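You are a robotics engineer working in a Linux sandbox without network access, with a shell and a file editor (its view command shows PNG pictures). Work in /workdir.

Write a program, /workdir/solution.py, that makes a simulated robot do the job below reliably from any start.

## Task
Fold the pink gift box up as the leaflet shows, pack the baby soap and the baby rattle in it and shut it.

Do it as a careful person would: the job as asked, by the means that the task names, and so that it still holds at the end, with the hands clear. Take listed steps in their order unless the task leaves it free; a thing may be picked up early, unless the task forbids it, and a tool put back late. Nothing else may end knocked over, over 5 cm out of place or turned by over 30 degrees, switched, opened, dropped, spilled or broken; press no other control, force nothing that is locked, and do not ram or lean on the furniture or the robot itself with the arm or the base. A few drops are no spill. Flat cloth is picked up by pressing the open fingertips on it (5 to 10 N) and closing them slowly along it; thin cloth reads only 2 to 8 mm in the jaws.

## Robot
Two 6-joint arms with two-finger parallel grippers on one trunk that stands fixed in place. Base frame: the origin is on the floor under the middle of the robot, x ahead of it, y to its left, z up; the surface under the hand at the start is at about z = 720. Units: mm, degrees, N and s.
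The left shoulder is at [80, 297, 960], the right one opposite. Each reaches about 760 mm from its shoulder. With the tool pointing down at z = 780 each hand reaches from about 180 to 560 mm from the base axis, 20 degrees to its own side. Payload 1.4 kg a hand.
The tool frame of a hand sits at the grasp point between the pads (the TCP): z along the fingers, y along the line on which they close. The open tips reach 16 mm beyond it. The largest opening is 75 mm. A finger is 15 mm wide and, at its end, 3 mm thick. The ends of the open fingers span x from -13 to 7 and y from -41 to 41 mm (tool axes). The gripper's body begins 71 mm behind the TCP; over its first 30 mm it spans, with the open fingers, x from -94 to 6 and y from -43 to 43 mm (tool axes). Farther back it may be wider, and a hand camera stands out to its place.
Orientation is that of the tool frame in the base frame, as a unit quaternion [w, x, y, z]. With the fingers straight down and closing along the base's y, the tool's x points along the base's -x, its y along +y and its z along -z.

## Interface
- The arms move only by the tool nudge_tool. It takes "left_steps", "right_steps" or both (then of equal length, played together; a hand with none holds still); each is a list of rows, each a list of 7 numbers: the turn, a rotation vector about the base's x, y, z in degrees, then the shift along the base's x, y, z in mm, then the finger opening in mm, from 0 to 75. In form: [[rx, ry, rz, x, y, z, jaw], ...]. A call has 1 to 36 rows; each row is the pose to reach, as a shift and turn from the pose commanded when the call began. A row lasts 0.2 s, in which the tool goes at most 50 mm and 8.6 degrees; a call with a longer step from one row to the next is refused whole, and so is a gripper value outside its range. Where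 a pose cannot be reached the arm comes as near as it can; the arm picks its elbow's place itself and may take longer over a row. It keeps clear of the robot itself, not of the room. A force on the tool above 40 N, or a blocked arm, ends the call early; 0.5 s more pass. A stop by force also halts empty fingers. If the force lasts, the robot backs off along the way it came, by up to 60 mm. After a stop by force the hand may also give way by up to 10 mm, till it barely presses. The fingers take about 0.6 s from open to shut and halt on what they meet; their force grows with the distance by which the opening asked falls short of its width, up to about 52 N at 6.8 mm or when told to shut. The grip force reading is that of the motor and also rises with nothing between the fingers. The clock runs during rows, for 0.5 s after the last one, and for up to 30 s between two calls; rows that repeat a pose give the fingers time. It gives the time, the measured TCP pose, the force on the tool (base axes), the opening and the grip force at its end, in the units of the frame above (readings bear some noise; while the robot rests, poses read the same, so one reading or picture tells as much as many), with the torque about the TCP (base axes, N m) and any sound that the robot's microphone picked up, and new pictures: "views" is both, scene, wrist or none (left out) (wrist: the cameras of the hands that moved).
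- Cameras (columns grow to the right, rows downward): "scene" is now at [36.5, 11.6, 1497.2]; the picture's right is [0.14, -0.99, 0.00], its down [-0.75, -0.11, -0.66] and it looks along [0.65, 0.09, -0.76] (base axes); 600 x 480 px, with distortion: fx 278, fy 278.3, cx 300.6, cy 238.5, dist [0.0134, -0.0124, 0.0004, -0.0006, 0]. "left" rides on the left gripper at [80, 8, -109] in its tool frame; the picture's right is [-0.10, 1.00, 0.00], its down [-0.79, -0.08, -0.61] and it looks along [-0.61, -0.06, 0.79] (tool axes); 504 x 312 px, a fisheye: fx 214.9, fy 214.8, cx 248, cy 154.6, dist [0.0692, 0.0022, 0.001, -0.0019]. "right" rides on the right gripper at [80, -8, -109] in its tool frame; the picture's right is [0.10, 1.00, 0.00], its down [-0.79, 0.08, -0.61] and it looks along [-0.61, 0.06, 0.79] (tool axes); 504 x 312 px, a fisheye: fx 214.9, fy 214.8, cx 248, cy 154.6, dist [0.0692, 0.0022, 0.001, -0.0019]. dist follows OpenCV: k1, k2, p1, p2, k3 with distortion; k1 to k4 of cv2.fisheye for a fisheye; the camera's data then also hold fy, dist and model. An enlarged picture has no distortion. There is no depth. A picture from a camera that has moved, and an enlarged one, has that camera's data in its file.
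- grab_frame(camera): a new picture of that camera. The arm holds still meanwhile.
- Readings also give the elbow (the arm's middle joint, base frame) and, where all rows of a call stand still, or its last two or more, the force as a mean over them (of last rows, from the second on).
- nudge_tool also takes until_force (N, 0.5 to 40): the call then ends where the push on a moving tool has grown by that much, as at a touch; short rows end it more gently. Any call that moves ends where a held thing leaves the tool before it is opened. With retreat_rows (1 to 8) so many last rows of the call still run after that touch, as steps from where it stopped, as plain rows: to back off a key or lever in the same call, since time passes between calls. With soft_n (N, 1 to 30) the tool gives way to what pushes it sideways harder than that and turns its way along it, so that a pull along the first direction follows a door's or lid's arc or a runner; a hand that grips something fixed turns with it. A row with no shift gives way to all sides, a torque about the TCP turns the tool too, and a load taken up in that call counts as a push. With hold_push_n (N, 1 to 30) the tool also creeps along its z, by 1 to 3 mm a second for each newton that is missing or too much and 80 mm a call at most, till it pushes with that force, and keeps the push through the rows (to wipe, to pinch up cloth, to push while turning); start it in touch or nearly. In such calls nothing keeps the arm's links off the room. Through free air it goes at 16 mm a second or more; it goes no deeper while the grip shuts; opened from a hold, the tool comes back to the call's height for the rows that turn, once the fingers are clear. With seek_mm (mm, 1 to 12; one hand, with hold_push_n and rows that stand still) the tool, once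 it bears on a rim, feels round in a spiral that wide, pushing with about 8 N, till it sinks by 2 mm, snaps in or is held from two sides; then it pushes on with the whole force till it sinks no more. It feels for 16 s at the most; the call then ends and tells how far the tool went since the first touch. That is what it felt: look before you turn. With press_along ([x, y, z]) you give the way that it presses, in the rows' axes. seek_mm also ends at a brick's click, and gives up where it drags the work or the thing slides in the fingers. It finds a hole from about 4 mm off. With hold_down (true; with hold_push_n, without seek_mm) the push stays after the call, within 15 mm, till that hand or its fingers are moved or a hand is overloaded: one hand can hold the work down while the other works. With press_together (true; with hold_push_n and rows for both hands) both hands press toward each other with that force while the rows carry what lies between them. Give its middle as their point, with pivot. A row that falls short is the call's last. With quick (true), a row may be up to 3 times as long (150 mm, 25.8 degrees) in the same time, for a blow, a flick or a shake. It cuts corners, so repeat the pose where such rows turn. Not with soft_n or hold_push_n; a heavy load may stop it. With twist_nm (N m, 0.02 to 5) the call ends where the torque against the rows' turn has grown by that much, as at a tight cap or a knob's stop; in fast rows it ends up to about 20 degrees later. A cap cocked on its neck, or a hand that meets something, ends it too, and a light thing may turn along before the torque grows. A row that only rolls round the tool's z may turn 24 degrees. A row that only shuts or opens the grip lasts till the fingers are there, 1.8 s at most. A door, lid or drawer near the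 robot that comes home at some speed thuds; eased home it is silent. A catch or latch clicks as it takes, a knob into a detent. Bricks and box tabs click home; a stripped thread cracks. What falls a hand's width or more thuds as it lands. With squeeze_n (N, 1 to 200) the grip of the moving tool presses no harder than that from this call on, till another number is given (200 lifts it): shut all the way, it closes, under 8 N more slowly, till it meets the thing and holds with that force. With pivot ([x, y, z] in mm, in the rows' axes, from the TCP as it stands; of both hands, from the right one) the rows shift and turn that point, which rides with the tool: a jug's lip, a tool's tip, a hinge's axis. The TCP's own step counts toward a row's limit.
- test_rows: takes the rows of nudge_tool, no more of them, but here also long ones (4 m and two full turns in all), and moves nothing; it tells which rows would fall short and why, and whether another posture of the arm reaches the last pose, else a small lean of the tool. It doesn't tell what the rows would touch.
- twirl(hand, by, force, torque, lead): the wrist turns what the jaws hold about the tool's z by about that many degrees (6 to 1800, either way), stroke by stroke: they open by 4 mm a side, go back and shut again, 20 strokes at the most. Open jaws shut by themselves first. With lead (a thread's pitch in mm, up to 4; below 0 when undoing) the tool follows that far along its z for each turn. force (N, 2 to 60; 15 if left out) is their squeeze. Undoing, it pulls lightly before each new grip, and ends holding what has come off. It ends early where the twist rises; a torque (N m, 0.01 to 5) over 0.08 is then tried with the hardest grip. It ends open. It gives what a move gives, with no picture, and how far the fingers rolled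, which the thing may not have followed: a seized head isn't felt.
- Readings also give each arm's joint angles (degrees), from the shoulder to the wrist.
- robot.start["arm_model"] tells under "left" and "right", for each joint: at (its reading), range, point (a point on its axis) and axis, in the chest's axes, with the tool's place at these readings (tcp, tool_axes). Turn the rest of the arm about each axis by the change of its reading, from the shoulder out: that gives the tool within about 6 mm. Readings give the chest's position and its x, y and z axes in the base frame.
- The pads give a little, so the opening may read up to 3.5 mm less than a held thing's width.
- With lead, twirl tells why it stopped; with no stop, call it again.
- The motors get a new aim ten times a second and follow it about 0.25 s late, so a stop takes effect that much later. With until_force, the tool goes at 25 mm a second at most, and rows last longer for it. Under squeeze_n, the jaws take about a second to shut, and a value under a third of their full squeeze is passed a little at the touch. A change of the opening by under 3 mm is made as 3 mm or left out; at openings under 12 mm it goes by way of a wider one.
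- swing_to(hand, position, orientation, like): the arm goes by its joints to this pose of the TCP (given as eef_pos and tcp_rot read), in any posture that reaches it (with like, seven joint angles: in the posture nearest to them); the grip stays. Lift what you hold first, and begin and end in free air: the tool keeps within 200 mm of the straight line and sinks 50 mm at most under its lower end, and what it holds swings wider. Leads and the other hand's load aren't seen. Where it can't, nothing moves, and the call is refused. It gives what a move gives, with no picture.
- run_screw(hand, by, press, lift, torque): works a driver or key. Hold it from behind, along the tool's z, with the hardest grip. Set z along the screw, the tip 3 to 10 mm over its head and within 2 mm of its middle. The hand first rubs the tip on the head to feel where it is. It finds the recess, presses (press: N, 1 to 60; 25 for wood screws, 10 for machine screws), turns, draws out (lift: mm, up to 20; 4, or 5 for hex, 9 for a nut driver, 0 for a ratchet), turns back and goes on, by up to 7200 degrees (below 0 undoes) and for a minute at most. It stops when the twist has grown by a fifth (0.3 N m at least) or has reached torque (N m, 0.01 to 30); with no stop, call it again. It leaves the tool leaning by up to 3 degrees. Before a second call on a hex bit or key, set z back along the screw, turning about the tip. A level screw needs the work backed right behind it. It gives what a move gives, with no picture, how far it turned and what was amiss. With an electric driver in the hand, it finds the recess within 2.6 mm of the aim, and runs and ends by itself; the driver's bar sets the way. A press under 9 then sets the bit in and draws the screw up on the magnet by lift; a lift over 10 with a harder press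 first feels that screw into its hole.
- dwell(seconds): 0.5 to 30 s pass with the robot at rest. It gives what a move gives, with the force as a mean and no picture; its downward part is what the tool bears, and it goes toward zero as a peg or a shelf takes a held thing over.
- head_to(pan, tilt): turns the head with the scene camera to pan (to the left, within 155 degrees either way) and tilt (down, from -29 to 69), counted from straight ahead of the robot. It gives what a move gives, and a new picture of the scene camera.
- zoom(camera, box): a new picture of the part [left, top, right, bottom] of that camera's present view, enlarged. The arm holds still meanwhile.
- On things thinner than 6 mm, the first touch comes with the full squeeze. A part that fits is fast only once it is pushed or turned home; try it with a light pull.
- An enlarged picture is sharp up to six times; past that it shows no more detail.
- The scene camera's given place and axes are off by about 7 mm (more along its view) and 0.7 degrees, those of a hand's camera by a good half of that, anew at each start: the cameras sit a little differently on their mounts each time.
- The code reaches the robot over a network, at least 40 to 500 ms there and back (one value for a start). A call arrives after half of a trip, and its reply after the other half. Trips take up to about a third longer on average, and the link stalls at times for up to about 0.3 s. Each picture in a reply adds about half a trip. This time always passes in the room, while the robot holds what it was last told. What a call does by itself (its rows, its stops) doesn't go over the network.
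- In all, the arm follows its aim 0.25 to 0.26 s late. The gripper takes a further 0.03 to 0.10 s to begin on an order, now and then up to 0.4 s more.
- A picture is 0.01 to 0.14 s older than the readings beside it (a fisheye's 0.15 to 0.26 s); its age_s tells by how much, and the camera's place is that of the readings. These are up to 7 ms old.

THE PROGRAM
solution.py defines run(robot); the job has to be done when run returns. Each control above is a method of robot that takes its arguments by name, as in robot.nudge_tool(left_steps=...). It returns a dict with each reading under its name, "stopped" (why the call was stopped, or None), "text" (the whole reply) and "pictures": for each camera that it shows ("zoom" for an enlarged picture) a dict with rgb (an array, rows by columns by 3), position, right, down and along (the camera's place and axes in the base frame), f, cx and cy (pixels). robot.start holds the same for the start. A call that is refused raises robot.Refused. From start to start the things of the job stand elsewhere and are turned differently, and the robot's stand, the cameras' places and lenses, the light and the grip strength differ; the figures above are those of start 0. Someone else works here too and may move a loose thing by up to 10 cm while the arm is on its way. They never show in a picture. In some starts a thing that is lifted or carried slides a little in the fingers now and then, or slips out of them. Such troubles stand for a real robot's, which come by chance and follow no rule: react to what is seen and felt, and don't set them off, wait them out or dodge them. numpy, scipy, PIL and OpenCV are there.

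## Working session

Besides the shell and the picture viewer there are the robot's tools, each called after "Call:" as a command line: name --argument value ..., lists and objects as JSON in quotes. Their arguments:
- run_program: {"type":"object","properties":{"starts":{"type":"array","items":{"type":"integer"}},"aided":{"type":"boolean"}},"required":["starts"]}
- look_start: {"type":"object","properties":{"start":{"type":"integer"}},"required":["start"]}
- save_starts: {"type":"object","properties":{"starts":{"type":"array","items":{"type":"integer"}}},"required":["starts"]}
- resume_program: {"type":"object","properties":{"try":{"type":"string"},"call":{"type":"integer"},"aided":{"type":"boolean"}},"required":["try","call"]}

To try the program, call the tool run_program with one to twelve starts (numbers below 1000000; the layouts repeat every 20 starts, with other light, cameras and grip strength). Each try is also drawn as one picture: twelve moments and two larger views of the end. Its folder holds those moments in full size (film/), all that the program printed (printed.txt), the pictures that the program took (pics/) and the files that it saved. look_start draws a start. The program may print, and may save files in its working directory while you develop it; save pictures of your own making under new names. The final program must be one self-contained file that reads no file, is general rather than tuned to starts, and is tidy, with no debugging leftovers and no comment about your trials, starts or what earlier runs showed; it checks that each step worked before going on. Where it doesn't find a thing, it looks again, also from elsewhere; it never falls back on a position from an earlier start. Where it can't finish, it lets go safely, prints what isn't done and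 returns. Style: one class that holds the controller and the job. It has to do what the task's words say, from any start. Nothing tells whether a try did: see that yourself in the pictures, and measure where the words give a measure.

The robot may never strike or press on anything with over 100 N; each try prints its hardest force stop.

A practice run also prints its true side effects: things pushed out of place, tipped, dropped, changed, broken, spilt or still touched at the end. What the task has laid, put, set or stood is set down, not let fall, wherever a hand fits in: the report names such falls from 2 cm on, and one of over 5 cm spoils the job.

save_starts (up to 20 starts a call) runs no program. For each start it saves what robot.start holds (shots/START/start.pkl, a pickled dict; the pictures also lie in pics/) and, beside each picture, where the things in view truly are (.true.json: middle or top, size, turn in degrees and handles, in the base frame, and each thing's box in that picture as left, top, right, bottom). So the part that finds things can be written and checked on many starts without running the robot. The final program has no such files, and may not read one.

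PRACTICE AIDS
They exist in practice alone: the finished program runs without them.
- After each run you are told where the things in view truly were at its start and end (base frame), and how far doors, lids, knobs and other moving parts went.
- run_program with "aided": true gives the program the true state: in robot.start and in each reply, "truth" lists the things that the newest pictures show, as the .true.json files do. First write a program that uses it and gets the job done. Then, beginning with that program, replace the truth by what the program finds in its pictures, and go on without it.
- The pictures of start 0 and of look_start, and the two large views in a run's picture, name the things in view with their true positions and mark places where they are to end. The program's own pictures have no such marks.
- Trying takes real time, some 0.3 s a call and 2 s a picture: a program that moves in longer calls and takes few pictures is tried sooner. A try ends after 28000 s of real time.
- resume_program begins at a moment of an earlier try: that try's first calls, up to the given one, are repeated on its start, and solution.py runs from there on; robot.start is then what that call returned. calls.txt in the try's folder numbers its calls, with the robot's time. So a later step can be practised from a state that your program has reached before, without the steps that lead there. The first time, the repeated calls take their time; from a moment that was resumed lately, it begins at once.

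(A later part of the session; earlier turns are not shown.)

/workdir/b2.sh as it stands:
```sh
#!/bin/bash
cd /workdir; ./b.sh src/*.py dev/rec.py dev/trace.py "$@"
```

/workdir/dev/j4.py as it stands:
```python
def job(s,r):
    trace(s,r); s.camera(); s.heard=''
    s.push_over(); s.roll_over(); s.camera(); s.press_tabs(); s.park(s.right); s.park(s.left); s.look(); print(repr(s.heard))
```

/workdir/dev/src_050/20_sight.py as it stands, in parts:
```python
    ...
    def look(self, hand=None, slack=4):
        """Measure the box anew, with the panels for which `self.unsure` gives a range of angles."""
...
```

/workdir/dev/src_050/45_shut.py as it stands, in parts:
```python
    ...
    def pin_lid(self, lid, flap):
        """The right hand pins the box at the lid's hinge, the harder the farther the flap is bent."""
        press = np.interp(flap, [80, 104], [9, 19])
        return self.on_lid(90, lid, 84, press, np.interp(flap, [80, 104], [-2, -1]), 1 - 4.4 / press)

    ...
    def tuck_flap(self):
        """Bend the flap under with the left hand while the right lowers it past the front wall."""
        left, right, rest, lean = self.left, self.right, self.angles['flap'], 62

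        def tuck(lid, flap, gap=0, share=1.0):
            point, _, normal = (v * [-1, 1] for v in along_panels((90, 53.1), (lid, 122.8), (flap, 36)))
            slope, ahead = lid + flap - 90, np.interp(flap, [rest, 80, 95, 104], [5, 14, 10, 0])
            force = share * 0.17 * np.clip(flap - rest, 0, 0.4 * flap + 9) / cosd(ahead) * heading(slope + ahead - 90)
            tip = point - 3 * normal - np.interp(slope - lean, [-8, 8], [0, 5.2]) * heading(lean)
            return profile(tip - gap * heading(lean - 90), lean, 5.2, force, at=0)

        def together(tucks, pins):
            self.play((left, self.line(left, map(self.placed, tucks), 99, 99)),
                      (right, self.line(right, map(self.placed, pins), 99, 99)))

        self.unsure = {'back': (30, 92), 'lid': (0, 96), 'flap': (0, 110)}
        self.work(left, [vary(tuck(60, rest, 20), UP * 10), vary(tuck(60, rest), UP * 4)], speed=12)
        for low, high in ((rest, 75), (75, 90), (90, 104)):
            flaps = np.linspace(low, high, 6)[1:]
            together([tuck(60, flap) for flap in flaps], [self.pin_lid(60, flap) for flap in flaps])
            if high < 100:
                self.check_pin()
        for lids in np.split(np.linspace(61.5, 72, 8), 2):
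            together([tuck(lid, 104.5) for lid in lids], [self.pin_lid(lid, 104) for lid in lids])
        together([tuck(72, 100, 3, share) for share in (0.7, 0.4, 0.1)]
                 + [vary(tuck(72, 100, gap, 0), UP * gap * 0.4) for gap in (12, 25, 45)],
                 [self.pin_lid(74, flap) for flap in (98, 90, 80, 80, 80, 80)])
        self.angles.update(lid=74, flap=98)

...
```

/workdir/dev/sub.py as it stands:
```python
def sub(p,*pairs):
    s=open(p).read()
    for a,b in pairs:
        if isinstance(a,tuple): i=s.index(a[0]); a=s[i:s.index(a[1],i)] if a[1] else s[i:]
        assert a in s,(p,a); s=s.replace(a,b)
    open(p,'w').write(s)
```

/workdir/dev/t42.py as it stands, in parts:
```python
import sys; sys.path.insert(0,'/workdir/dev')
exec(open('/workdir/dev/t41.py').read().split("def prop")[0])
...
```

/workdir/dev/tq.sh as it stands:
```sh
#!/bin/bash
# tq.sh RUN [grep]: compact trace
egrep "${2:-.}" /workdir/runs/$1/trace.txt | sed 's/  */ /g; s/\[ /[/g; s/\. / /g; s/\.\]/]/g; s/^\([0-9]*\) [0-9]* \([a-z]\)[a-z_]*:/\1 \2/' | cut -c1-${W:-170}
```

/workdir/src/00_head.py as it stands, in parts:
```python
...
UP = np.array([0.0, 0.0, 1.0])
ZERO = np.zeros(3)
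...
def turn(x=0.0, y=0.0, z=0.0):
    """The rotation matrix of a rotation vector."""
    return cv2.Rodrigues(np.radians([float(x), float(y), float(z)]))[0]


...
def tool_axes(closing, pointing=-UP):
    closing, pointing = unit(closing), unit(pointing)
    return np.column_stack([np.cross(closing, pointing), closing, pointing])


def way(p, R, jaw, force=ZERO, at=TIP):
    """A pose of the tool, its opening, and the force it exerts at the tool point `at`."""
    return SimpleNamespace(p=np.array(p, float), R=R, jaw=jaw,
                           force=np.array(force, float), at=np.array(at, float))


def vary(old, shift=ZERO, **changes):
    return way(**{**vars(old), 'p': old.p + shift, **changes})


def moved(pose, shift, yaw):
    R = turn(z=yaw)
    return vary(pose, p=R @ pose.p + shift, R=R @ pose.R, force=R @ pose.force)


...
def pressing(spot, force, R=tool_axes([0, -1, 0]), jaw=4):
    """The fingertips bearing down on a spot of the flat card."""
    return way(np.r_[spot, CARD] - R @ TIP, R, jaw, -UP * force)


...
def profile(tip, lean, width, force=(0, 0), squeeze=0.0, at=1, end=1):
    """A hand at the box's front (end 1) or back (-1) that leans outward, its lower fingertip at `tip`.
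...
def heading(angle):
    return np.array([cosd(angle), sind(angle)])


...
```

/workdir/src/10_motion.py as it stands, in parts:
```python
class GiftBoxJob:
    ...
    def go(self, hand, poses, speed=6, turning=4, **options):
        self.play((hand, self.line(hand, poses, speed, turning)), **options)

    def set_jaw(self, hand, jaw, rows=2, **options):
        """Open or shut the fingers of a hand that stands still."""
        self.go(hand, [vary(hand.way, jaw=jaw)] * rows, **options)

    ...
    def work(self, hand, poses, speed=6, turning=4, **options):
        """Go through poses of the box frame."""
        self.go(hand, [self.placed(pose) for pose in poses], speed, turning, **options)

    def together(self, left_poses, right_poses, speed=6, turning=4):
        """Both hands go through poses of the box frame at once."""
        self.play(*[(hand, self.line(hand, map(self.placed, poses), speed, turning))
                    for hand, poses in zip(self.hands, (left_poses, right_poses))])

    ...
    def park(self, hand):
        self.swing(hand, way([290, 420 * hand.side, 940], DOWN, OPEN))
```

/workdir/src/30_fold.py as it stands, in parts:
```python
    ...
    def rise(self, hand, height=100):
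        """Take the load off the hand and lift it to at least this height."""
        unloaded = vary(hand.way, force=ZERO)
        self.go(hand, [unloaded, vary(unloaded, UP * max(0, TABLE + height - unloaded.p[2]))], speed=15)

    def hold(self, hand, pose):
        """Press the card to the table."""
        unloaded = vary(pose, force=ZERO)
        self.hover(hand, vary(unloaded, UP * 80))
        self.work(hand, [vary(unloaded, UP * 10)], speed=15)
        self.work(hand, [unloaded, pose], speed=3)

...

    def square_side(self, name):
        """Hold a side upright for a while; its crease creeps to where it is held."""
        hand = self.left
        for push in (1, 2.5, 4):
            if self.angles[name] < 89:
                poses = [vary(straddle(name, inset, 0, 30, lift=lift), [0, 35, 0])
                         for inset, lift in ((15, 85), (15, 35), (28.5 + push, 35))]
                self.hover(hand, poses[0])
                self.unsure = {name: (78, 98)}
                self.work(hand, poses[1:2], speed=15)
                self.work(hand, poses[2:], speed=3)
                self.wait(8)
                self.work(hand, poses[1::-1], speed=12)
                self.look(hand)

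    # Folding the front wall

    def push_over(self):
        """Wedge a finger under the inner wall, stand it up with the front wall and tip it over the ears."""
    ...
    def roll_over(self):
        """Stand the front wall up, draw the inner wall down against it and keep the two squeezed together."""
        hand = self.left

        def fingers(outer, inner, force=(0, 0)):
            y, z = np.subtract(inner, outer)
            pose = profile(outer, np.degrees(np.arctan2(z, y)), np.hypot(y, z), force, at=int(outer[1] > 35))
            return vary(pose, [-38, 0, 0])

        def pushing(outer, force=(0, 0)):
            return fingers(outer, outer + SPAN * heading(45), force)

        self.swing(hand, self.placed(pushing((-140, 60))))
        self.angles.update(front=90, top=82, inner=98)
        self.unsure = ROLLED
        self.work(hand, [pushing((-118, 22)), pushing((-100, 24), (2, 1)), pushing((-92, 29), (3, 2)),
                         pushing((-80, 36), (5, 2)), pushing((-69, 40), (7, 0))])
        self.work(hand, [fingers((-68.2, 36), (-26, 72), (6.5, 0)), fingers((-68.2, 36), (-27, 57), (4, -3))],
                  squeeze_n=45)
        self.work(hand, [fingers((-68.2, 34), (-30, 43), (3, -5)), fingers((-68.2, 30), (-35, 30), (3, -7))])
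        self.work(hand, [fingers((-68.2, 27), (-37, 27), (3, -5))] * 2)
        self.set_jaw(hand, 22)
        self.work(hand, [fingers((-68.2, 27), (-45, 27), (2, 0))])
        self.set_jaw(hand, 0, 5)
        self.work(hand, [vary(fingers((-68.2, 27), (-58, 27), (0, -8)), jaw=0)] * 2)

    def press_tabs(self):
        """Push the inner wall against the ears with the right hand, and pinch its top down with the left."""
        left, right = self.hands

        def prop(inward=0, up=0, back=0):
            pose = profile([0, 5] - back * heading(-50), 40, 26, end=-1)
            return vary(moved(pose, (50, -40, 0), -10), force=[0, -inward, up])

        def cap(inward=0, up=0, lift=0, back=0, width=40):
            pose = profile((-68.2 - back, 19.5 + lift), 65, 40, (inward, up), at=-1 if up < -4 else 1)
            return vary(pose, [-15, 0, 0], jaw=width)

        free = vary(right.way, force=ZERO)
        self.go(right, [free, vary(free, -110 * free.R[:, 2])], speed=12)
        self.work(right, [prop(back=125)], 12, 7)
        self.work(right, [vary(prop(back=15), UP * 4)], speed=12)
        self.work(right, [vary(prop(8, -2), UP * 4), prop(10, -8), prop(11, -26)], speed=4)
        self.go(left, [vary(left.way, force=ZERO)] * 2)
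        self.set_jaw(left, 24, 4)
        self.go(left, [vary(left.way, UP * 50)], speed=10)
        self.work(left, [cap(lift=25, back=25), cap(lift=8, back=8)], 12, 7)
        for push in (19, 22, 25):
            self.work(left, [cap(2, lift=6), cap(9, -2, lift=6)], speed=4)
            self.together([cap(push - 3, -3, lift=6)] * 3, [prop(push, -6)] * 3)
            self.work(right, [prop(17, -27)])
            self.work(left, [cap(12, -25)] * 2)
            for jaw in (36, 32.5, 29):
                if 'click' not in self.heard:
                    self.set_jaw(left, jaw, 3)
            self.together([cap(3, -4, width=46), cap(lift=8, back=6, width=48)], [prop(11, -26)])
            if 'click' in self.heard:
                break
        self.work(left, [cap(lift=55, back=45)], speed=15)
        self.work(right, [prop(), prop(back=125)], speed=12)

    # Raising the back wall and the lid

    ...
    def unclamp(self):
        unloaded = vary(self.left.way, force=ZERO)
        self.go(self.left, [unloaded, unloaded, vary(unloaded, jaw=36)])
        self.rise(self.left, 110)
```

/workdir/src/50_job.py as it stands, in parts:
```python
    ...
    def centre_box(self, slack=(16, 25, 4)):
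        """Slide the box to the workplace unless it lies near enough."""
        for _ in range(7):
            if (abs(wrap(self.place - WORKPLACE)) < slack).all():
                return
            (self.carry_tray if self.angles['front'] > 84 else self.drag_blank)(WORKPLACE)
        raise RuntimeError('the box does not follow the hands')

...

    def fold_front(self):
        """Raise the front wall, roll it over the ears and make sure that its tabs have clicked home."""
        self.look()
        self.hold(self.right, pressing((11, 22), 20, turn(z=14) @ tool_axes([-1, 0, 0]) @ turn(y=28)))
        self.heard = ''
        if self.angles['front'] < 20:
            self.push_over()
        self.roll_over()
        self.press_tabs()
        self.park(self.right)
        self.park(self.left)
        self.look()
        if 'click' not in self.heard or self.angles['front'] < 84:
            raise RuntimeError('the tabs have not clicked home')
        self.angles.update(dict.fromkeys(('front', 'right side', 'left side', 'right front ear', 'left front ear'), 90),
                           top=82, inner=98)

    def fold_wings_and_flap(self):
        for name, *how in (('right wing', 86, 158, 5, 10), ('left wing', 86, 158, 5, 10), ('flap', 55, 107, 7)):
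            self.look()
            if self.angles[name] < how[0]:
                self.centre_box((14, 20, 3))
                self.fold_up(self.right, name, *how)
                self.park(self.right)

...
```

```bash
cd /workdir; W=200 dev/tq.sh 055_start17 | tail -n +8
```

```text
543 p1110 l [1 -39 45][1 -7 76] j43 g0 F[1 4 13] [371 36 -179] top=14.4 
544 p1111 l [2 -117 59][2 -85 91] j44 g0 F[0 1 2] [371 36 -179] eFR=84.2 inner=63.8 top=4.6 front=44 eFL=87.8 
545 r1126 l [-40 -141 59][-40 -86 112] j75 g0 F[4 1 1] [371 36 -179] 
546 r1129 l [-36 -67 38][-37 -14 93] j75 g0 F[0 -6 -4] [371 36 -179] eFR=90.3 front=90.5 sR=86.2 eFL=90.4 
547 r1131 l [-37 -65 40][-38 -24 63] j46 g1 F[4 -6 6] [372 35 -180] inner=82.5 top=7.4 
548 r1133 l [-37 -66 28][-37 -32 28] j32 g4 F[5 -3 4] [372 35 -180] eFR=89.6 inner=127.7 top=12.4 front=89.9 eFL=89.9 
549 r1134 l [-38 -66 25][-38 -35 25] j30 g7 F[-1 0 8] [372 35 -180] inner=129.4 top=15.4 front=90.4 
551 r1135 l [-38 -65 23][-38 -42 24] j22 g3 F[-1 -2 8] [372 35 -180] inner=124.7 top=32 sR=87 
552 r1136 l [-38 -64 23][-37 -41 24] j22 g3 F[-6 3 1] [372 35 -180] 
553 r1137 l [-39 -65 24][-38 -55 24] j8 g43 F[-4 0 0] [372 35 -180] inner=123.2 top=55.9 sR=87.5 sL=88.1 
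554 r1138 l [-38 -65 24][-38 -56 23] j8 g42 F[-5 5 6] [372 35 -180] inner=121.8 top=57.5 
556 p1153 r [-2 73 97][3 74 97] j4 g0 F[1 0 -3] [372 35 -180] inner=121.2 top=58.2 
557 p1154 r [66 23 112][70 43 96] j25 g0 F[-3 -2 -1] [372 35 -180] 
558 p1155 r [56 -47 32][60 -27 16] j25 g0 F[2 2 1] [372 35 -180] 
559 p1156 r [53 -72 20][56 -53 3] j24 g0 F[1 9 24] [369 46 177] inner=120.2 top=59.3 
560 p1157 l [-39 -75 24][-38 -66 23] j8 g44 F[-5 1 0] [369 46 177] 
561 p1158 l [-39 -81 24][-38 -56 23] j24 g0 F[-3 2 -3] [369 46 177] inner=119.2 top=58.4 
562 p1159 l [-39 -80 74][-39 -55 73] j24 g0 F[0 -1 -2] [369 46 177] 
563 p1160 l [-12 -79 21][-12 -60 58] j40 g0 F[0 -1 1] [369 46 177] 
564 p1162 l [-17 -75 16][-17 -56 54] j41 g3 F[1 -11 4] [369 46 177] 
565 p1163 l [-15 -48 26][-12 -31 64] j41 g1 F[0 -4 2] r [68 -101 39][69 -84 19] j25 g0 F[2 6 0] [325 41 135] 2 inner=115.8 top=47.7 front=89.7 back=-1.2 wR=0.7 
566 p1164 r [71 -94 22][73 -76 4] j25 g0 F[2 3 14] [327 39 134] inner=115 back=0 
567 p1165 l [-10 -47 19][-8 -30 59] j42 g12 F[2 -2 23] [327 39 134] inner=102 top=60.7 front=88.9 
568 p1168 l [-11 -46 22][-8 -30 59] j39 g20 F[4 -2 25] [327 39 134] inner=99.4 top=62.9 back=-0.5 
569 p1168 l [-14 -46 26][-11 -32 58] j34 g15 F[3 -2 28] [327 39 134] 2 inner=97.1 top=63.5 back=-1.9 lid=-0.7 
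570 p1168 l [-13 -45 26][-10 -32 58] j34 g27 F[1 -3 26] [328 39 134] 2 inner=95.6 top=65.1 front=88.4 sR=88.2 
571 p1169 l [-21 -73 27][-20 -53 70] j46 g0 F[1 1 -3] r [68 -93 21][70 -75 3] j24 g0 F[2 -1 17] [328 39 134] inner=99.9 top=62.6 sL=88.6 back=0.2 
572 p1162 l [-8 -56 25][-8 -40 62] j40 g0 F[0 -2 2] [328 39 134] inner=100.6 top=61.9 
573 p1163 l [-21 -48 28][-17 -32 66] j40 g2 F[-3 -5 3] r [68 -108 38][70 -92 18] j25 g0 F[1 7 -2] [326 48 136] 3 inner=110.2 top=58.5 front=89.4 sR=87.6 lid=0.1 wR=1.2 
574 p1164 r [68 -100 22][69 -82 3] j24 g0 F[2 0 14] [327 43 135] inner=109.5 top=56.6 wR=0.2 
575 p1165 l [-15 -48 19][-12 -31 58] j42 g13 F[2 -1 23] [327 43 135] inner=95.4 top=71.1 front=88.8 
576 p1168 l [-16 -47 21][-13 -31 58] j39 g18 F[2 -2 26] [327 43 135] inner=93.2 top=72.8 back=-0.8 wR=-0.3 
577 p1168 l [-17 -46 24][-13 -32 58] j36 g17 F[1 -2 26] [327 43 135] 2 inner=91.3 top=73.6 sR=88.1 back=-2 lid=-1.4 wR=-1.3 
578 p1168 l [-18 -46 26][-14 -32 58] j33 g23 F[1 -3 26] [328 43 135] 3 inner=88.7 top=75.3 
580 p1169 l [-20 -76 25][-20 -55 69] j48 g0 F[-1 0 -1] r [64 -96 19][66 -78 1] j25 g0 F[0 1 3] [328 43 135] inner=98.7 top=67.9 sR=88.6 back=0 lid=-0 
581 p1162 l [-9 -59 25][-9 -42 63] j40 g0 F[0 -1 2] [328 43 135] 
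582 p1163 l [-23 -46 32][-18 -31 71] j41 g1 F[-4 -8 2] r [67 -112 49][68 -95 28] j25 g0 F[2 9 -2] [327 47 135] 6 inner=97.1 top=57 sR=87 back=-1.9 lid=-0.7 wR=1.5 
583 p1164 r [68 -99 22][69 -81 4] j24 g0 F[2 1 14] [328 45 134] inner=100.3 top=61.9 sR=87.5 back=0.1 eBL=84.3 lid=-0.1 wR=-1.3 
584 p1165 l [-20 -48 18][-16 -31 58] j42 g12 F[1 1 23] [328 45 134] inner=87.1 top=75.3 sR=88.1 
585 p1168 l [-21 -47 20][-16 -30 57] j39 g22 F[1 -1 25] [328 45 134] inner=84.6 top=77.5 
586 p1168 l [-22 -45 24][-17 -31 57] j35 g15 F[2 -2 26] [328 45 134] 2 inner=82.1 top=78.2 front=88.3 back=-2.1 lid=-1 
587 p1168 l [-22 -45 24][-17 -31 56] j34 g31 F[1 -3 25] [329 45 135] 3 inner=78.2 top=81.7 sR=88.7 
589 p1169 l [-23 -77 24][-22 -56 69] j48 g0 F[-1 0 0] r [64 -97 20][66 -78 2] j25 g0 F[0 1 3] [329 45 135] inner=92.4 top=70 back=0.1 lid=-0.1 
590 p1172 l [-18 -114 72][-18 -96 111] j42 g0 F[0 0 -2] [329 45 135] 
591 p1173 r [61 22 113][64 42 96] j25 g0 F[-3 -2 0] [340 28 131] eFR=86.5 inner=71.7 top=46 front=52.2 eFL=87.7 
593 1072 r [84 412 204][88 488 204] j75 g0 F[0 0 -2] [340 28 131] 
595 1076 l [68 -423 202][70 -347 203] j75 g0 F[1 0 -2] [340 28 131] 
599 LOOK [0, 0] err [-110 -116 -179] front=90(52) top=82(46) inner=98(72) 
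```

```bash
cd /workdir; cat > dev/ed1.py <<'EOF'
import sys; sys.path.insert(0,'/workdir/dev')
from sub import sub
sub('src/30_fold.py',(('    def press_tabs(self):','    # Raising the back wall'),'''    def press_tabs(self):
        """Wedge the right hand between the base and the inner wall, and pinch the wall's top down with the left."""
        left, right = self.hands

        def prop(inward=0, up=0, lift=0, back=0):
            pose = profile([0, 5 + lift] - back * heading(-50), 40, 21, end=-1)
            return vary(moved(pose, (50, -43, 0), -10), force=[0, -inward, up])

        def cap(inward=0, up=0, lift=0, back=0, jaw=39):
            return vary(profile((-68.2 - back, 19.5 + lift), 65, 40, (inward, up), at=-1), [-15, 0, 0], jaw=jaw)

        free = vary(right.way, force=ZERO)
        self.go(right, [free, vary(free, -110 * free.R[:, 2])], speed=12)
        self.work(right, [prop(back=125)], 12, 7)
        self.work(right, [prop(lift=3, back=15)], speed=12)
        self.work(right, [prop(3.5, 0, lift=3)] * 2 + [prop(7, -8), prop(10, -27)], speed=4)
        self.set_jaw(right, 23.5)
        self.go(left, [vary(left.way, force=ZERO)] * 2)
        self.set_jaw(left, 24, 4)
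        self.go(left, [vary(left.way, UP * 50)], speed=10)
        self.work(left, [cap(lift=25, back=25)], 12, 7)
        for _ in range(3):
            self.set_jaw(right, right.way.jaw + 3.5)
            self.work(left, [cap(lift=8, back=3), cap(3, -4), cap(12, -25), cap(12, -25)], speed=4)
            for jaw in (35.5, 32, 28.5):
                if 'click' not in self.heard:
                    self.set_jaw(left, jaw, 3)
            self.work(left, [cap(3, -4, jaw=46), cap(lift=8, back=6, jaw=48)])
            if 'click' in self.heard:
                break
        self.work(left, [cap(lift=55, back=45)], speed=15)
        self.set_jaw(right, 15)
        self.work(right, [prop(back=5), prop(back=125)], speed=12)

'''),("(-58, 27), (0, -8)), jaw=0)","(-58, 27), (0, -22)), jaw=0)"))
EOF
python3 dev/ed1.py; ./b2.sh dev/j4.py dev/res.py
```

```text
(no output)
```

Call:
resume_program --try "050_start17" --call 532 --aided true

```text
start 17: the program ran to its end; ended at 1110 s after 61 calls; force stops 0; side effects: none; picture: runs/056_start17/film.png
truly, at the start (base frame, mm): pink gift box middle [393.0, 119.0, 721.0], turned 165.0 degrees; baby soap middle [528.0, 335.0, 729.0], turned -124.0 degrees; pink gift box inside top [393.0, 117.0, 723.0], turned 165.0 degrees; baby rattle middle [525.0, -255.0, 729.0], turned -16.0 degrees; pink gift box right front ear middle [309.0, 238.0, 721.0], turned to -0.0 degrees (shut 90.0, open 0.0); pink gift box inner wall middle [434.0, 266.0, 721.0], turned to -0.0 degrees (shut 90.0, open 0.0); pink gift box wall top middle [426.0, 237.0, 721.0], turned to -0.0 degrees (shut 90.0, open 0.0); pink gift box front wall middle [418.0, 209.0, 721.0], turned to -0.0 degrees (shut 90.0, open 0.0);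 pink gift box right side middle [284.0, 148.0, 721.0], turned to -0.0 degrees (shut 90.0, open 0.0); pink gift box left front ear middle [527.0, 178.0, 721.0], turned to -0.0 degrees (shut 90.0, open 0.0); pink gift box right back ear middle [260.0, 59.0, 721.0], turned to 0.0 degrees (shut 90.0, open 0.0); pink gift box left side middle [503.0, 89.0, 721.0], turned to -0.0 degrees (shut 90.0, open 0.0); pink gift box back wall middle [369.0, 29.0, 721.0], turned to -0.0 degrees (shut 90.0, open 0.0); cabinet top panel middle [334.0, -715.0, 740.0], turned -94.0 degrees; pink gift box lid flap middle [324.0, -137.0, 721.0], turned to 0.0 degrees (shut 90.0, open 0.0); pink gift box left back ear middle [478.0, 0.0, 721.0], turned to 0.0 degrees (shut 90.0, open 0.0)
truly, at the end (base frame, mm): pink gift box middle [367.0, -1.0, 722.0], turned -174.0 degrees; baby soap middle [400.0, 392.0, 729.0], turned -90.0 degrees; pink gift box inside top [367.0, -3.0, 723.0], turned -174.0 degrees; baby rattle middle [398.0, -391.0, 729.0], turned -93.0 degrees; pink gift box lid flap middle [396.0, -264.0, 722.0], turned to 1.2 degrees (shut 90.0, open 0.0); pink gift box right lid wing middle [286.0, -195.0, 722.0], turned to 0.7 degrees (shut 90.0, open 0.0); pink gift box lid middle [387.0, -181.0, 722.0], turned to 0.2 degrees (shut 90.0, open 0.0); cabinet top panel middle [334.0, -715.0, 740.0], turned -94.0 degrees; pink gift box left lid wing middle [488.0, -173.0, 722.0], turned to 0.2 degrees (shut 90.0, open 0.0); pink gift box right back ear middle [316.0, -71.0, 749.0], turned to 87.4 degrees (shut 90.0, open 0.0); pink gift box wall top middle [360.0, 62.0, 775.0], turned to 79.3 degrees (shut 90.0, open 0.0); pink gift box back wall middle [377.0, -94.0, 722.0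], turned to -0.2 degrees (shut 90.0, open 0.0); screwdriver middle [680.0, -369.0, 731.0], turned 84.0 degrees; pink gift box front wall middle [360.0, 66.0, 748.0], turned to 89.6 degrees (shut 90.0, open 0.0); pink gift box right front ear middle [303.0, 56.0, 749.0], turned to 89.6 degrees (shut 90.0, open 0.0); pink gift box inner wall middle [360.0, 59.0, 750.0], turned to 99.8 degrees (shut 90.0, open 0.0)
truly, parts that move: pink gift box right front ear turns from 90 (shut) to 0 (open) degrees: -0 at the start, -0 to 90.7 on the way, 89.6 at the end; pink gift box inner wall turns from 90 (shut) to 0 (open) degrees: -0 at the start, -0 to 125.1 on the way, 99.8 at the end; pink gift box wall top turns from 90 (shut) to 0 (open) degrees: -0 at the start, -0 to 82 on the way, 79.3 at the end; pink gift box front wall turns from 90 (shut) to 0 (open) degrees: -0 at the start, -0 to 90.6 on the way, 89.6 at the end; pink gift box right side turns from 90 (shut) to 0 (open) degrees: -0 at the start, -0 to 88.8 on the way, 88.7 at the end; pink gift box left front ear turns from 90 (shut) to 0 (open) degrees: -0 at the start, -0 to 91.2 on the way, 89.6 at the end; pink gift box right back ear turns from 90 (shut) to 0 (open) degrees: 0 at the start, 0 to 88.1 on the way, 87.4 at the end; pink gift box left side turns from 90 (shut) to 0 (open) degrees: -0 at the start, -0 to 88.8 on the way, 88.8 at the end
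NOTE 550 970.1 stopped in row 2 (left hand): the held thing left the tool; the commanded pose is now the  ['stopped in row 2 (left hand): the held thing left the tool; the commanded pose is now the measured one']
NOTE 584 1093.6  ['heard: click, click']
'click, click'
```

```bash
cd /workdir; W=200 dev/tq.sh 056_start17 | tail -n +17
```

```text
553 r1137 l [-37 -64 24][-37 -55 24] j8 g41 F[-3 0 -1] [372 35 -180] inner=123.5 top=55.3 sR=87.4 
554 r1138 l [-38 -65 23][-38 -56 22] j8 g45 F[-1 3 18] [372 35 -180] inner=121.5 top=57.8 
556 p1152 r [-2 73 98][3 74 98] j4 g0 F[1 0 -2] [372 35 -180] inner=120.8 top=58.6 
557 p1153 r [64 23 110][67 39 96] j20 g0 F[-4 -2 -2] [372 35 -180] 
558 p1154 r [55 -45 27][58 -29 14] j20 g0 F[2 2 2] [372 35 -180] sR=87.9 
559 p1155 r [52 -59 13][55 -44 -1] j19 g0 F[2 12 29] [371 37 179] 
560 p1156 r [52 -60 13][55 -43 -1] j21 g0 F[1 12 28] [371 37 179] 
561 p1157 l [-38 -67 23][-38 -58 23] j8 g45 F[-1 2 -2] [371 37 179] top=59.1 
562 p1158 l [-37 -76 23][-37 -51 23] j24 g0 F[-2 2 -2] [371 37 179] 
563 p1159 l [-39 -76 73][-38 -50 73] j24 g0 F[0 0 -2] [371 37 179] 
564 p1160 l [-10 -95 34][-11 -77 70] j39 g0 F[-1 1 2] [371 37 179] 
565 p1162 r [51 -61 14][55 -44 0] j21 g0 F[1 10 29] [371 38 179] inner=121.5 top=57.8 
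566 p1163 l [-10 -65 16][-10 -48 54] j41 g14 F[2 -11 27] [371 38 179] inner=120.3 top=59 
567 p1166 l [-10 -65 16][-10 -48 54] j40 g29 F[2 -14 30] [371 38 179] sL=88 
568 p1166 l [-10 -65 18][-10 -48 54] j39 g39 F[3 -13 31] [371 38 179] inner=119.8 top=59.7 
569 p1166 l [-10 -65 17][-10 -48 53] j39 g40 F[3 -13 32] [371 38 179] 
570 p1167 l [-19 -75 21][-18 -54 65] j47 g0 F[1 1 -2] [371 38 179] 
571 p1162 r [51 -62 14][55 -44 -1] j22 g0 F[0 12 29] [371 38 179] inner=121.6 top=57.7 
572 p1163 l [-11 -66 17][-11 -48 54] j40 g14 F[4 -10 29] [371 38 179] inner=121 top=58.4 
573 p1166 l [-11 -66 17][-12 -48 54] j40 g23 F[3 -12 30] [371 38 179] 
574 p1166 l [-12 -66 18][-12 -49 53] j38 g35 F[3 -13 33] [371 38 179] 
575 p1166 l [-12 -66 18][-12 -49 53] j38 g35 F[2 -13 32] [371 38 179] top=58.9 
576 p1167 l [-18 -77 19][-18 -56 63] j48 g0 F[1 2 -2] [371 38 179] top=58.4 
577 p1162 r [50 -63 15][54 -45 0] j22 g0 F[1 11 28] [371 38 179] inner=122.2 top=57.1 
578 p1163 l [-11 -66 17][-11 -49 55] j40 g15 F[5 -12 29] [371 38 179] inner=121.4 top=58 
579 p1166 l [-11 -66 17][-11 -48 54] j40 g28 F[3 -14 31] [371 38 179] top=58.5 
580 p1166 l [-11 -66 18][-11 -49 53] j38 g35 F[4 -14 33] [371 38 179] 
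581 p1166 l [-12 -66 18][-12 -49 53] j38 g35 F[4 -13 33] [371 38 179] 
582 p1167 l [-17 -75 19][-17 -54 63] j47 g0 F[1 1 -2] [371 38 179] top=57.9 
583 p1170 l [-18 -112 70][-18 -95 106] j38 g0 F[1 0 -2] [371 38 179] inner=122 top=57.4 
584 p1171 r [49 -68 17][51 -55 5] j16 g5 F[1 9 26] [376 46 -178] inner=98.5 top=82 front=89.6 sR=88.8 sL=88.8 click, click
585 p1172 r [62 22 110][65 37 97] j19 g0 F[-2 -3 -1] [369 -26 -167] 12 inner=97.3 back=-1 
587 1102 r [85 413 202][89 489 202] j75 g0 F[1 -1 -3] [367 -1 -174] inner=99.8 top=79.3 eBR=87.4 back=-0.2 flap=1.2 eBL=84.1 wR=0.7 
589 1107 l [69 -422 203][70 -346 204] j75 g0 F[0 1 -2] [367 -1 -174] 
593 LOOK [0, 1] err [0.8 -2.5 0.3] front=89(90) top=3(79) inner=12(100) 
```

```bash
cd /workdir; cat > dev/ed1.py <<'EOF'
import sys; sys.path.insert(0,'/workdir/dev')
from sub import sub
sub('src/30_fold.py',(('    def press_tabs(self):','    # Raising the back wall'),'''    def press_tabs(self):
        """Prop the inner wall against the ears with the right hand, and pinch its top down with the left."""
        left, right = self.hands

        def prop(inward=0, up=0, lift=0, back=0, jaw=21):
            pose = profile([0, 5 + lift] - back * heading(-50), 40, 22, end=-1)
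            return vary(moved(pose, (50, -42, 0), -10), force=[0, -inward, up], jaw=jaw)

        def cap(inward=0, up=0, lift=0, back=0, jaw=39):
            return vary(profile((-68.2 - back, 19.5 + lift), 65, 40, (inward, up), at=-1), [-15, 0, 0], jaw=jaw)

        free = vary(right.way, force=ZERO)
        self.go(right, [free, vary(free, -110 * free.R[:, 2])], speed=12)
        self.work(right, [prop(back=125)], 12, 7)
        self.work(right, [prop(lift=3, back=15)], speed=12)
        self.work(right, [prop(3.5, 0, lift=3)] * 2 + [prop(7, -8), prop(10, -27)], speed=4)
        self.go(left, [vary(left.way, force=ZERO)] * 2)
        self.set_jaw(left, 24, 4)
        self.go(left, [vary(left.way, UP * 50)], speed=10)
        self.work(left, [cap(lift=25, back=25)], 12, 7)
        for push in (17, 21, 24):
            self.set_jaw(right, 24.2)
            self.work(left, [cap(lift=8, back=3), cap(3, -4), cap(11, -18)], speed=4)
            self.work(right, [prop(push, -14)] * 2 + [prop(15, -24)])
            self.work(left, [cap(12, -25)] * 2)
            for jaw in (35.5, 32, 28.5):
                if 'click' not in self.heard:
                    self.set_jaw(left, jaw, 3)
            self.together([cap(3, -4, jaw=46), cap(lift=8, back=6, jaw=48)], [prop(10, -27)])
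            if 'click' in self.heard:
                break
        self.work(left, [cap(lift=55, back=45)], speed=15)
        self.work(right, [prop(), prop(back=125)], speed=12)

'''))
EOF
python3 dev/ed1.py; ./b2.sh dev/j4.py dev/res.py
```

```text
(no output)
```

Call:
resume_program --try "050_start17" --call 532 --aided true

```text
start 17: the program ran to its end; ended at 1033 s after 45 calls; force stops 0; side effects: none; picture: runs/057_start17/film.png
truly, at the start (base frame, mm): pink gift box middle [393.0, 119.0, 721.0], turned 165.0 degrees; baby soap middle [528.0, 335.0, 729.0], turned -124.0 degrees; pink gift box inside top [393.0, 117.0, 723.0], turned 165.0 degrees; baby rattle middle [525.0, -255.0, 729.0], turned -16.0 degrees; pink gift box right front ear middle [309.0, 238.0, 721.0], turned to -0.0 degrees (shut 90.0, open 0.0); pink gift box inner wall middle [434.0, 266.0, 721.0], turned to -0.0 degrees (shut 90.0, open 0.0); pink gift box wall top middle [426.0, 237.0, 721.0], turned to -0.0 degrees (shut 90.0, open 0.0); pink gift box front wall middle [418.0, 209.0, 721.0], turned to -0.0 degrees (shut 90.0, open 0.0); pink gift box right side middle [284.0, 148.0, 721.0], turned to -0.0 degrees (shut 90.0, open 0.0); pink gift box left front ear middle [527.0, 178.0, 721.0], turned to -0.0 degrees (shut 90.0, open 0.0); pink gift box right back ear middle [260.0, 59.0, 721.0], turned to 0.0 degrees (shut 90.0, open 0.0); pink gift box left side middle [503.0, 89.0, 721.0], turned to -0.0 degrees (shut 90.0, open 0.0); pink gift box back wall middle [369.0, 29.0, 721.0], turned to -0.0 degrees (shut 90.0, open 0.0); cabinet top panel middle [334.0, -715.0, 740.0], turned -94.0 degrees; pink gift box lid flap middle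 [324.0, -137.0, 721.0], turned to 0.0 degrees (shut 90.0, open 0.0); pink gift box left back ear middle [478.0, 0.0, 721.0], turned to 0.0 degrees (shut 90.0, open 0.0)
truly, at the end (base frame, mm): pink gift box middle [371.0, 40.0, 722.0], turned 178.0 degrees; baby soap middle [400.0, 392.0, 729.0], turned -90.0 degrees; pink gift box inside top [371.0, 39.0, 723.0], turned 178.0 degrees; baby rattle middle [398.0, -391.0, 729.0], turned -93.0 degrees; pink gift box lid flap middle [362.0, -224.0, 722.0], turned to 0.1 degrees (shut 90.0, open 0.0); pink gift box right lid wing middle [263.0, -141.0, 722.0], turned to 0.1 degrees (shut 90.0, open 0.0); cabinet top panel middle [334.0, -715.0, 740.0], turned -94.0 degrees; pink gift box lid middle [365.0, -141.0, 721.0], turned to 0.0 degrees (shut 90.0, open 0.0); pink gift box wall top middle [373.0, 104.0, 775.0], turned to 79.3 degrees (shut 90.0, open 0.0); pink gift box right front ear middle [315.0, 106.0, 749.0], turned to 89.6 degrees (shut 90.0, open 0.0); pink gift box front wall middle [373.0, 107.0, 748.0], turned to 89.6 degrees (shut 90.0, open 0.0); pink gift box inner wall middle [373.0, 100.0, 750.0], turned to 99.8 degrees (shut 90.0, open 0.0); pink gift box left lid wing middle [466.0, -147.0, 722.0], turned to 0.1 degrees (shut 90.0, open 0.0); pink gift box left front ear middle [430.0, 102.0, 749.0], turned to 89.6 degrees (shut 90.0, open 0.0); screwdriver middle [680.0, -369.0, 731.0], turned 84.0 degrees; pink gift box right side middle [284.0, 43.0, 748.0], turned to 88.8 degrees (shut 90.0, open 0.0)
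truly, parts that move: pink gift box right front ear turns from 90 (shut) to 0 (open) degrees: -0 at the start, -0 to 90.7 on the way, 89.6 at the end; pink gift box inner wall turns from 90 (shut) to 0 (open) degrees: -0 at the start, -0 to 125.1 on the way, 99.8 at the end; pink gift box wall top turns from 90 (shut) to 0 (open) degrees: -0 at the start, -0 to 80.9 on the way, 79.3 at the end; pink gift box front wall turns from 90 (shut) to 0 (open) degrees: -0 at the start, -0 to 90.6 on the way, 89.6 at the end; pink gift box right side turns from 90 (shut) to 0 (open) degrees: -0 at the start, -0 to 88.8 on the way, 88.8 at the end; pink gift box left front ear turns from 90 (shut) to 0 (open) degrees: -0 at the start, -0 to 91.2 on the way, 89.6 at the end; pink gift box right back ear turns from 90 (shut) to 0 (open) degrees: 0 at the start, 0 to 88.1 on the way, 88 at the end; pink gift box left side turns from 90 (shut) to 0 (open) degrees: -0 at the start, -0 to 88.8 on the way, 88.8 at the end
NOTE 550 970.1 stopped in row 2 (left hand): the held thing left the tool; the commanded pose is now the  ['stopped in row 2 (left hand): the held thing left the tool; the commanded pose is now the measured one']
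NOTE 568 1013.0  ['heard: click, click']
'click, click'
```

```bash
cd /workdir; W=200 dev/tq.sh 057_start17 | tail -n +17
```

```text
553 r1137 l [-37 -64 23][-37 -55 23] j8 g43 F[-5 1 -1] [372 35 -180] inner=123.2 top=55.9 sR=87.5 
554 r1138 l [-38 -65 23][-38 -56 23] j8 g43 F[-2 4 19] [372 35 -180] inner=121.4 top=58 
556 p1152 r [-2 73 96][3 74 96] j4 g0 F[1 0 -1] [372 35 -180] inner=120.7 top=58.7 
557 p1153 r [65 24 110][69 41 96] j21 g0 F[-4 -2 -2] [372 35 -180] 
558 p1154 r [54 -45 28][57 -28 14] j21 g0 F[2 2 1] [372 35 -180] 
559 p1155 r [52 -61 14][55 -44 0] j20 g0 F[2 12 29] [371 37 179] 
560 p1156 l [-38 -68 23][-38 -58 23] j8 g43 F[-2 2 -2] [371 38 179] top=59.2 
561 p1157 l [-37 -77 22][-37 -52 22] j24 g0 F[-3 2 -1] [371 38 179] inner=119.5 top=58.6 
562 p1158 l [-38 -77 72][-38 -51 72] j24 g0 F[0 -1 -3] [371 38 179] 
563 p1159 l [-11 -96 34][-12 -78 70] j39 g0 F[0 0 1] [371 38 179] 
564 p1161 r [52 -62 15][55 -44 0] j22 g0 F[1 10 30] [371 38 179] inner=120.6 
565 p1162 l [-12 -67 16][-13 -49 54] j41 g10 F[2 -11 22] [371 38 179] inner=118.9 top=60.6 sR=88 sL=88 
566 p1163 r [49 -63 17][52 -48 4] j19 g0 F[1 15 26] [371 38 179] inner=105.1 top=75.2 front=89.8 sR=88.6 sL=88.6 
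567 p1164 l [-12 -66 14][-12 -48 53] j42 g14 F[2 -10 27] [371 38 179] inner=101.8 top=78.6 
568 p1167 l [-11 -66 14][-12 -48 52] j40 g29 F[1 -12 30] [371 38 179] inner=99.6 top=80.8 click, click
569 p1168 l [-16 -75 21][-16 -54 65] j48 g0 F[0 2 -1] r [52 -63 14][55 -48 1] j19 g0 F[2 12 30] [371 38 179] 
570 p1171 l [-19 -112 71][-18 -95 107] j39 g0 F[-1 1 -2] [371 38 179] 
571 p1172 r [60 21 113][63 38 98] j21 g0 F[-3 -2 -2] [371 40 178] top=79.3 
573 1027 r [91 414 205][93 490 205] j75 g0 F[2 0 -2] [371 40 178] 
575 1031 l [67 -421 202][69 -345 203] j75 g0 F[0 1 -2] [371 40 178] 
577 LOOK [1] err [0.2 -2.3 0.1] front=89(90) top=36(79) inner=56(100) 
```

```bash
cd /workdir; cat > dev/ed1.py <<'EOF'
import sys; sys.path.insert(0,'/workdir/dev')
from sub import sub
sub('src/30_fold.py',(('    def square_side(self, name):','    # Folding the front wall'),''))
sub('src/50_job.py',(('    def fold_front(self):','    def fold_wings_and_flap'),'''    def front_is_locked(self):
        self.look()
        return 'click' in self.heard and self.angles['front'] > 84

    def fold_front(self):
        """Raise the front wall, roll it over the ears and make sure that its tabs have clicked home."""
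        if not self.front_is_locked():
            self.centre_box((12, 20, 3))
            self.hold(self.right, pressing((11, 22), 20, turn(z=14) @ tool_axes([-1, 0, 0]) @ turn(y=28)))
            self.heard = ''
            if self.angles['front'] < 20:
                self.push_over()
            self.roll_over()
            if 'click' in self.heard:
                self.unclamp()
                self.rise(self.right)
            else:
                self.press_tabs()
            self.park(self.right)
            self.park(self.left)
            if not self.front_is_locked():
                raise RuntimeError('the tabs have not clicked home')
        self.angles.update(dict.fromkeys(('front', 'right side', 'left side', 'right front ear', 'left front ear'), 90),
                           top=82, inner=98)

'''))
sub('src/45_shut.py',(('        def together(tucks, pins):',"        self.unsure = {'back': (30, 92), 'lid': (0, 96), 'flap': (0, 110)}"),''),
 ("            together([tuck(60, flap) for flap in flaps], [self.pin_lid(60, flap) for flap in flaps])","            self.together([tuck(60, flap) for flap in flaps], [self.pin_lid(60, flap) for flap in flaps], 99, 99)"),
 ("            together([tuck(lid, 104.5) for lid in lids], [self.pin_lid(lid, 104) for lid in lids])","            self.together([tuck(lid, 104.5) for lid in lids], [self.pin_lid(lid, 104) for lid in lids], 99, 99)"),
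 ("""        together([tuck(72, 100, 3, share) for share in (0.7, 0.4, 0.1)]
                 + [vary(tuck(72, 100, gap, 0), UP * gap * 0.4) for gap in (12, 25, 45)],
                 [self.pin_lid(74, flap) for flap in (98, 90, 80, 80, 80, 80)])""","""        self.together([tuck(72, 100, 3, share) for share in (0.7, 0.4, 0.1)]
                      + [vary(tuck(72, 100, gap, 0), UP * gap * 0.4) for gap in (12, 25, 45)],
                      [self.pin_lid(74, flap) for flap in (98, 90, 80, 80, 80, 80)], 99, 99)"""))
EOF
python3 dev/ed1.py
cat dev/off.py; ls runs/055_start17/pics; W=170 dev/tq.sh 050_start1 | tail -62
```

```text
# offline helpers: load(run dir) -> rec with rgb attached
import pickle,glob,os,sys,numpy as np,cv2
sys.path.insert(0,'/workdir/dev'); from mont import mont
np.set_printoptions(precision=2,suppress=True,linewidth=190)
def source(*extra):
    return ''.join(open(f).read() for f in sorted(glob.glob('/workdir/src/*.py'))+list(extra))
exec(compile(source(),'src','exec'))
def load(d):
    D=pickle.load(open(d+'/rec.pkl','rb')); F=sorted(glob.glob(d+'/pics/*.png'),key=lambda f:int(os.path.basename(f).split('_')[0]))
    P=[(e,k) for e in D['log'] for k in e['reply']['pictures']]; F=F[len(F)-len(P):]
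    for (e,k),f in zip(P,F):
        assert f.endswith(k+'.png'),(f,k); e['reply']['pictures'][k]['file']=f
    return D
def pic(e):
    p=dict(list(e['reply']['pictures'].values())[0]); p['rgb']=cv2.imread(p['file'])[...,::-1].copy(); return p
class Stub:
    Refused=KeyError
    def __init__(s,start): s.start=start
def restore(s,st):
    import copy; st=copy.deepcopy(st)
    for k,v in st.items():
        if k=='hands':
            for h,d in zip(s.hands,v): vars(h).update(d)
        elif k=='overview': s.overview=SimpleNamespace(**v,pink=np.zeros((480,600)))
        elif k=='places':
            for t,p in zip(s.things,v): t.place=p
        else: setattr(s,k,v)
    return s
def jobof(D,st=None): return restore(GiftBoxJob(Stub(D['start'])),st or D['end'])
def camof(s,D,i):
    e=D['log'][i]; p=pic(e); name=e['kw'].get('camera','scene'); hand={'left':s.left,'right':s.right}.get(name)
    s.reply=[x for x in D['log'][:i+1] if 'left_opening' in x['reply']][-1]['reply']
    if hand:
        hand.sent=e['state']['hands'][hand.side<0]['sent']; P,R=s.felt_pose(hand); P,R=P+R@hand.mount[0],R@hand.mount[1]
    else: P,R=p['position']+s.head_shift,s.head_turn@squared_up([p[k] for k in('right','down','along')])
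    return s.developed(p,P,R,hand)
591_scene.json
591_scene.png
594_zoom.json
594_zoom.png
595_left.json
595_left.png
613_scene.json
613_scene.png
656_zoom.json
656_zoom.png
657_scene.json
657_scene.png
658_zoom.json
658_zoom.png
755 p1316 r [36 438 5][36 454 5] j15 g9 F[-2 0 0] [379 39 178] 
756 p1319 r [32 439 19][31 455 19] j15 g9 F[0 0 -3] [379 39 178] 
757 p1320 r [29 440 195][29 456 195] j15 g9 F[0 0 -3] [379 39 178] 
758 p1330 r [33 24 193][18 18 193] j15 g9 F[5 3 -2] [379 39 178] 
759 t1295 r [39 26 10][24 21 10] j15 g9 F[0 -1 2] [379 39 178] 
760 t1296 r [39 26 6][24 21 6] j15 g8 F[0 -1 8] [379 39 178] 
761 p1333 r [38 27 6][23 21 6] j15 g9 F[-1 -2 -1] [379 39 178] 
762 p1335 r [43 29 6][17 20 6] j26 g0 F[0 1 -1] [379 39 178] 
763 p1336 r [40 28 27][14 19 27] j26 g0 F[1 0 -2] [379 39 178] 
764 p1337 r [36 25 192][11 16 192] j26 g0 F[0 -1 -2] [379 39 178] 
765 c1346 r [84 425 204][81 501 204] j75 g0 F[-4 2 2] [379 39 178] 
767 LOOK pack:1539 [1] err [1 2.6 1 ] lid=10(5) 
768 FIND locate:1231 baby soap scene True [411.2 54.5 -1 ] err [2.2 3 -1 ] true [409 34 732 0 0]
769 FIND locate:1231 baby rattle scene True [331.3 68.4 21 ] err [1.1 0.8 2 ] true [339 42 732 19 0]
771 LOOK shut:1550 [1] err [0.9 2.6 1 ] lid=10(5) 
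772 s1361 l [3 -109 82][3 -97 104] j24 g0 F[0 0 1] [379 39 178] 
775 LOOK set_stop:1361 [1] err [0.9 2.7 1 ] lid=10(5) 
776 s1363 l [5 -94 41][5 -82 63] j24 g0 F[0 0 1] [379 39 178] 
777 s1364 l [3 -70 36][2 -59 57] j23 g4 F[6 -1 14] [379 39 178] front=90.5 
778 s1366 l [3 -70 37][2 -59 59] j24 g10 F[3 -3 26] [379 39 178] back=43.4 inner=96.4 top=82.7 
779 l1378 r [7 174 83][8 220 22] j75 g0 F[-1 1 1] [379 39 178] inner=92.7 top=86.5 
780 l1379 r [4 133 107][4 176 44] j75 g0 F[-3 0 -1] [379 39 178] back=56.5 inner=92.1 top=87.1 
781 l1380 l [3 -70 36][2 -58 58] j23 g9 F[4 -7 24] [379 39 178] 
782 l1381 r [1 42 121][2 86 59] j75 g0 F[4 3 2] [379 39 178] lid=20.2 back=90.5 eBL=90 eBR=90 eFL=90.9 inner=90.4 top=88.8 
783 l1383 r [-1 -6 99][-1 60 62] j75 g0 F[4 3 2] [379 39 178] lid=58.3 
784 l1386 r [-1 -5 96][-1 61 58] j75 g0 F[-4 -1 1] [379 39 178] lid=59.3 inner=89.9 top=89.3 
785 l1387 r [-1 -6 97][-1 60 59] j75 g0 F[2 4 5] [379 39 178] 
786 l1389 l [0 -120 98][0 -110 119] j22 g0 F[1 1 -3] [379 39 178] lid=60 front=89.5 
789 LOOK shut:1554 [1] err [1.5 2 0.9] top=82(89) inner=98(90) back=89(90) lid=62(60) flap=59(62) eBL=85(90) 
789 TROUBLE RuntimeError('the right hand has slipped on the lid') ['shut:1555', 'check_pin:1400']
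790 l1583 l [1 -125 93][1 -107 126] j36 g0 F[0 1 -2] [379 39 178] 
791 l1585 l [-1 -160 111][-1 -143 144] j36 g0 F[4 3 2] [379 39 178] 
792 l1586 l [1 -160 112][1 -143 145] j36 g0 F[4 3 2] [379 39 178] 
793 l1583 r [0 -7 96][0 59 58] j75 g0 F[1 2 0] [379 39 178] 
794 l1585 r [3 13 125][3 80 89] j75 g0 F[-3 -1 -2] [379 39 178] lid=46.4 back=84 eBL=89.2 eBR=89.2 
795 l1586 r [4 13 130][4 80 94] j75 g0 F[0 0 -3] [379 39 178] lid=45.9 back=82.7 
796 l1589 l [95 -411 203][93 -335 205] j75 g0 F[-2 -1 1] [379 39 178] back=82.2 
797 l1589 r [78 424 204][79 500 204] j75 g0 F[-3 1 2] [380 39 178] lid=33.2 eFL=89.6 
801 LOOK shut:1550 [0, 0] err [38 -99 -154] top=82(89) inner=98(90) back=89(82) lid=62(33) 
801 TROUBLE RuntimeError('the box is not to be seen as it should be') ['shut:1550', 'looked:1674', 'look:761']
802 l1583 l [93 525 204][62 456 204] j75 g0 F[4 0 0] [380 39 178] 
803 l1583 r [-251 -243 205][-282 -313 205] j75 g0 F[3 -2 1] [380 39 178] 
804 l1589 l [93 525 202][62 456 203] j75 g0 F[-3 0 -1] [380 39 178] 
805 l1589 r [-250 -242 203][-281 -312 202] j75 g0 F[-4 2 -2] [380 39 178] 
809 LOOK shut:1550 [0, 0] err [30 -91 -31] top=82(89) inner=98(90) back=89(49) lid=62(33) back=48.6
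809 TROUBLE RuntimeError('the box is not to be seen as it should be') ['shut:1550', 'looked:1674', 'look:761']
810 l1583 l [378 -359 200][336 -296 201] j75 g0 F[3 3 -1] [380 39 178] 
811 l1583 r [-77 340 200][-118 404 198] j75 g0 F[3 0 -2] [380 39 178] 
812 l1589 l [378 -361 202][337 -297 202] j75 g0 F[-1 0 -2] [380 39 178] 
813 l1589 r [-79 342 205][-120 406 204] j75 g0 F[-2 0 0] [380 39 178] 
817 LOOK shut:1550 [0, 0] err [14 -63 -166] top=82(89) inner=98(90) back=89(49) lid=62(33) 
817 TROUBLE RuntimeError('the box is not to be seen as it should be') ['shut:1550', 'looked:1674', 'look:761']
818 l1583 l [-2 494 205][-18 419 205] j75 g0 F[0 -1 -3] [380 39 178] 
819 l1583 r [-175 -330 206][-190 -405 207] j75 g0 F[3 -1 0] [380 39 178] 
820 l1589 l [-1 494 204][-17 419 204] j75 g0 F[-5 0 -2] [380 39 178] 
821 l1589 r [-176 -329 203][-192 -404 203] j75 g0 F[1 -1 1] [380 39 178] 
825 LOOK shut:1550 [0, 0] err [14 -67 -166] top=82(89) inner=98(90) back=89(49) lid=62(33) 
825 TROUBLE RuntimeError('the box is not to be seen as it should be') ['shut:1550', 'looked:1674', 'look:761']
826 l1583 l [0 494 201][-15 420 201] j75 g0 F[-4 0 0] [380 39 178] 
827 l1583 r [-177 -322 199][-193 -396 198] j75 g0 F[0 0 2] [380 39 178] 
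828 l1589 l [0 496 204][-15 421 204] j75 g0 F[2 -1 -1] [380 39 178] 
829 l1589 r [-176 -323 204][-193 -397 204] j75 g0 F[0 0 -2] [380 39 178] 
```

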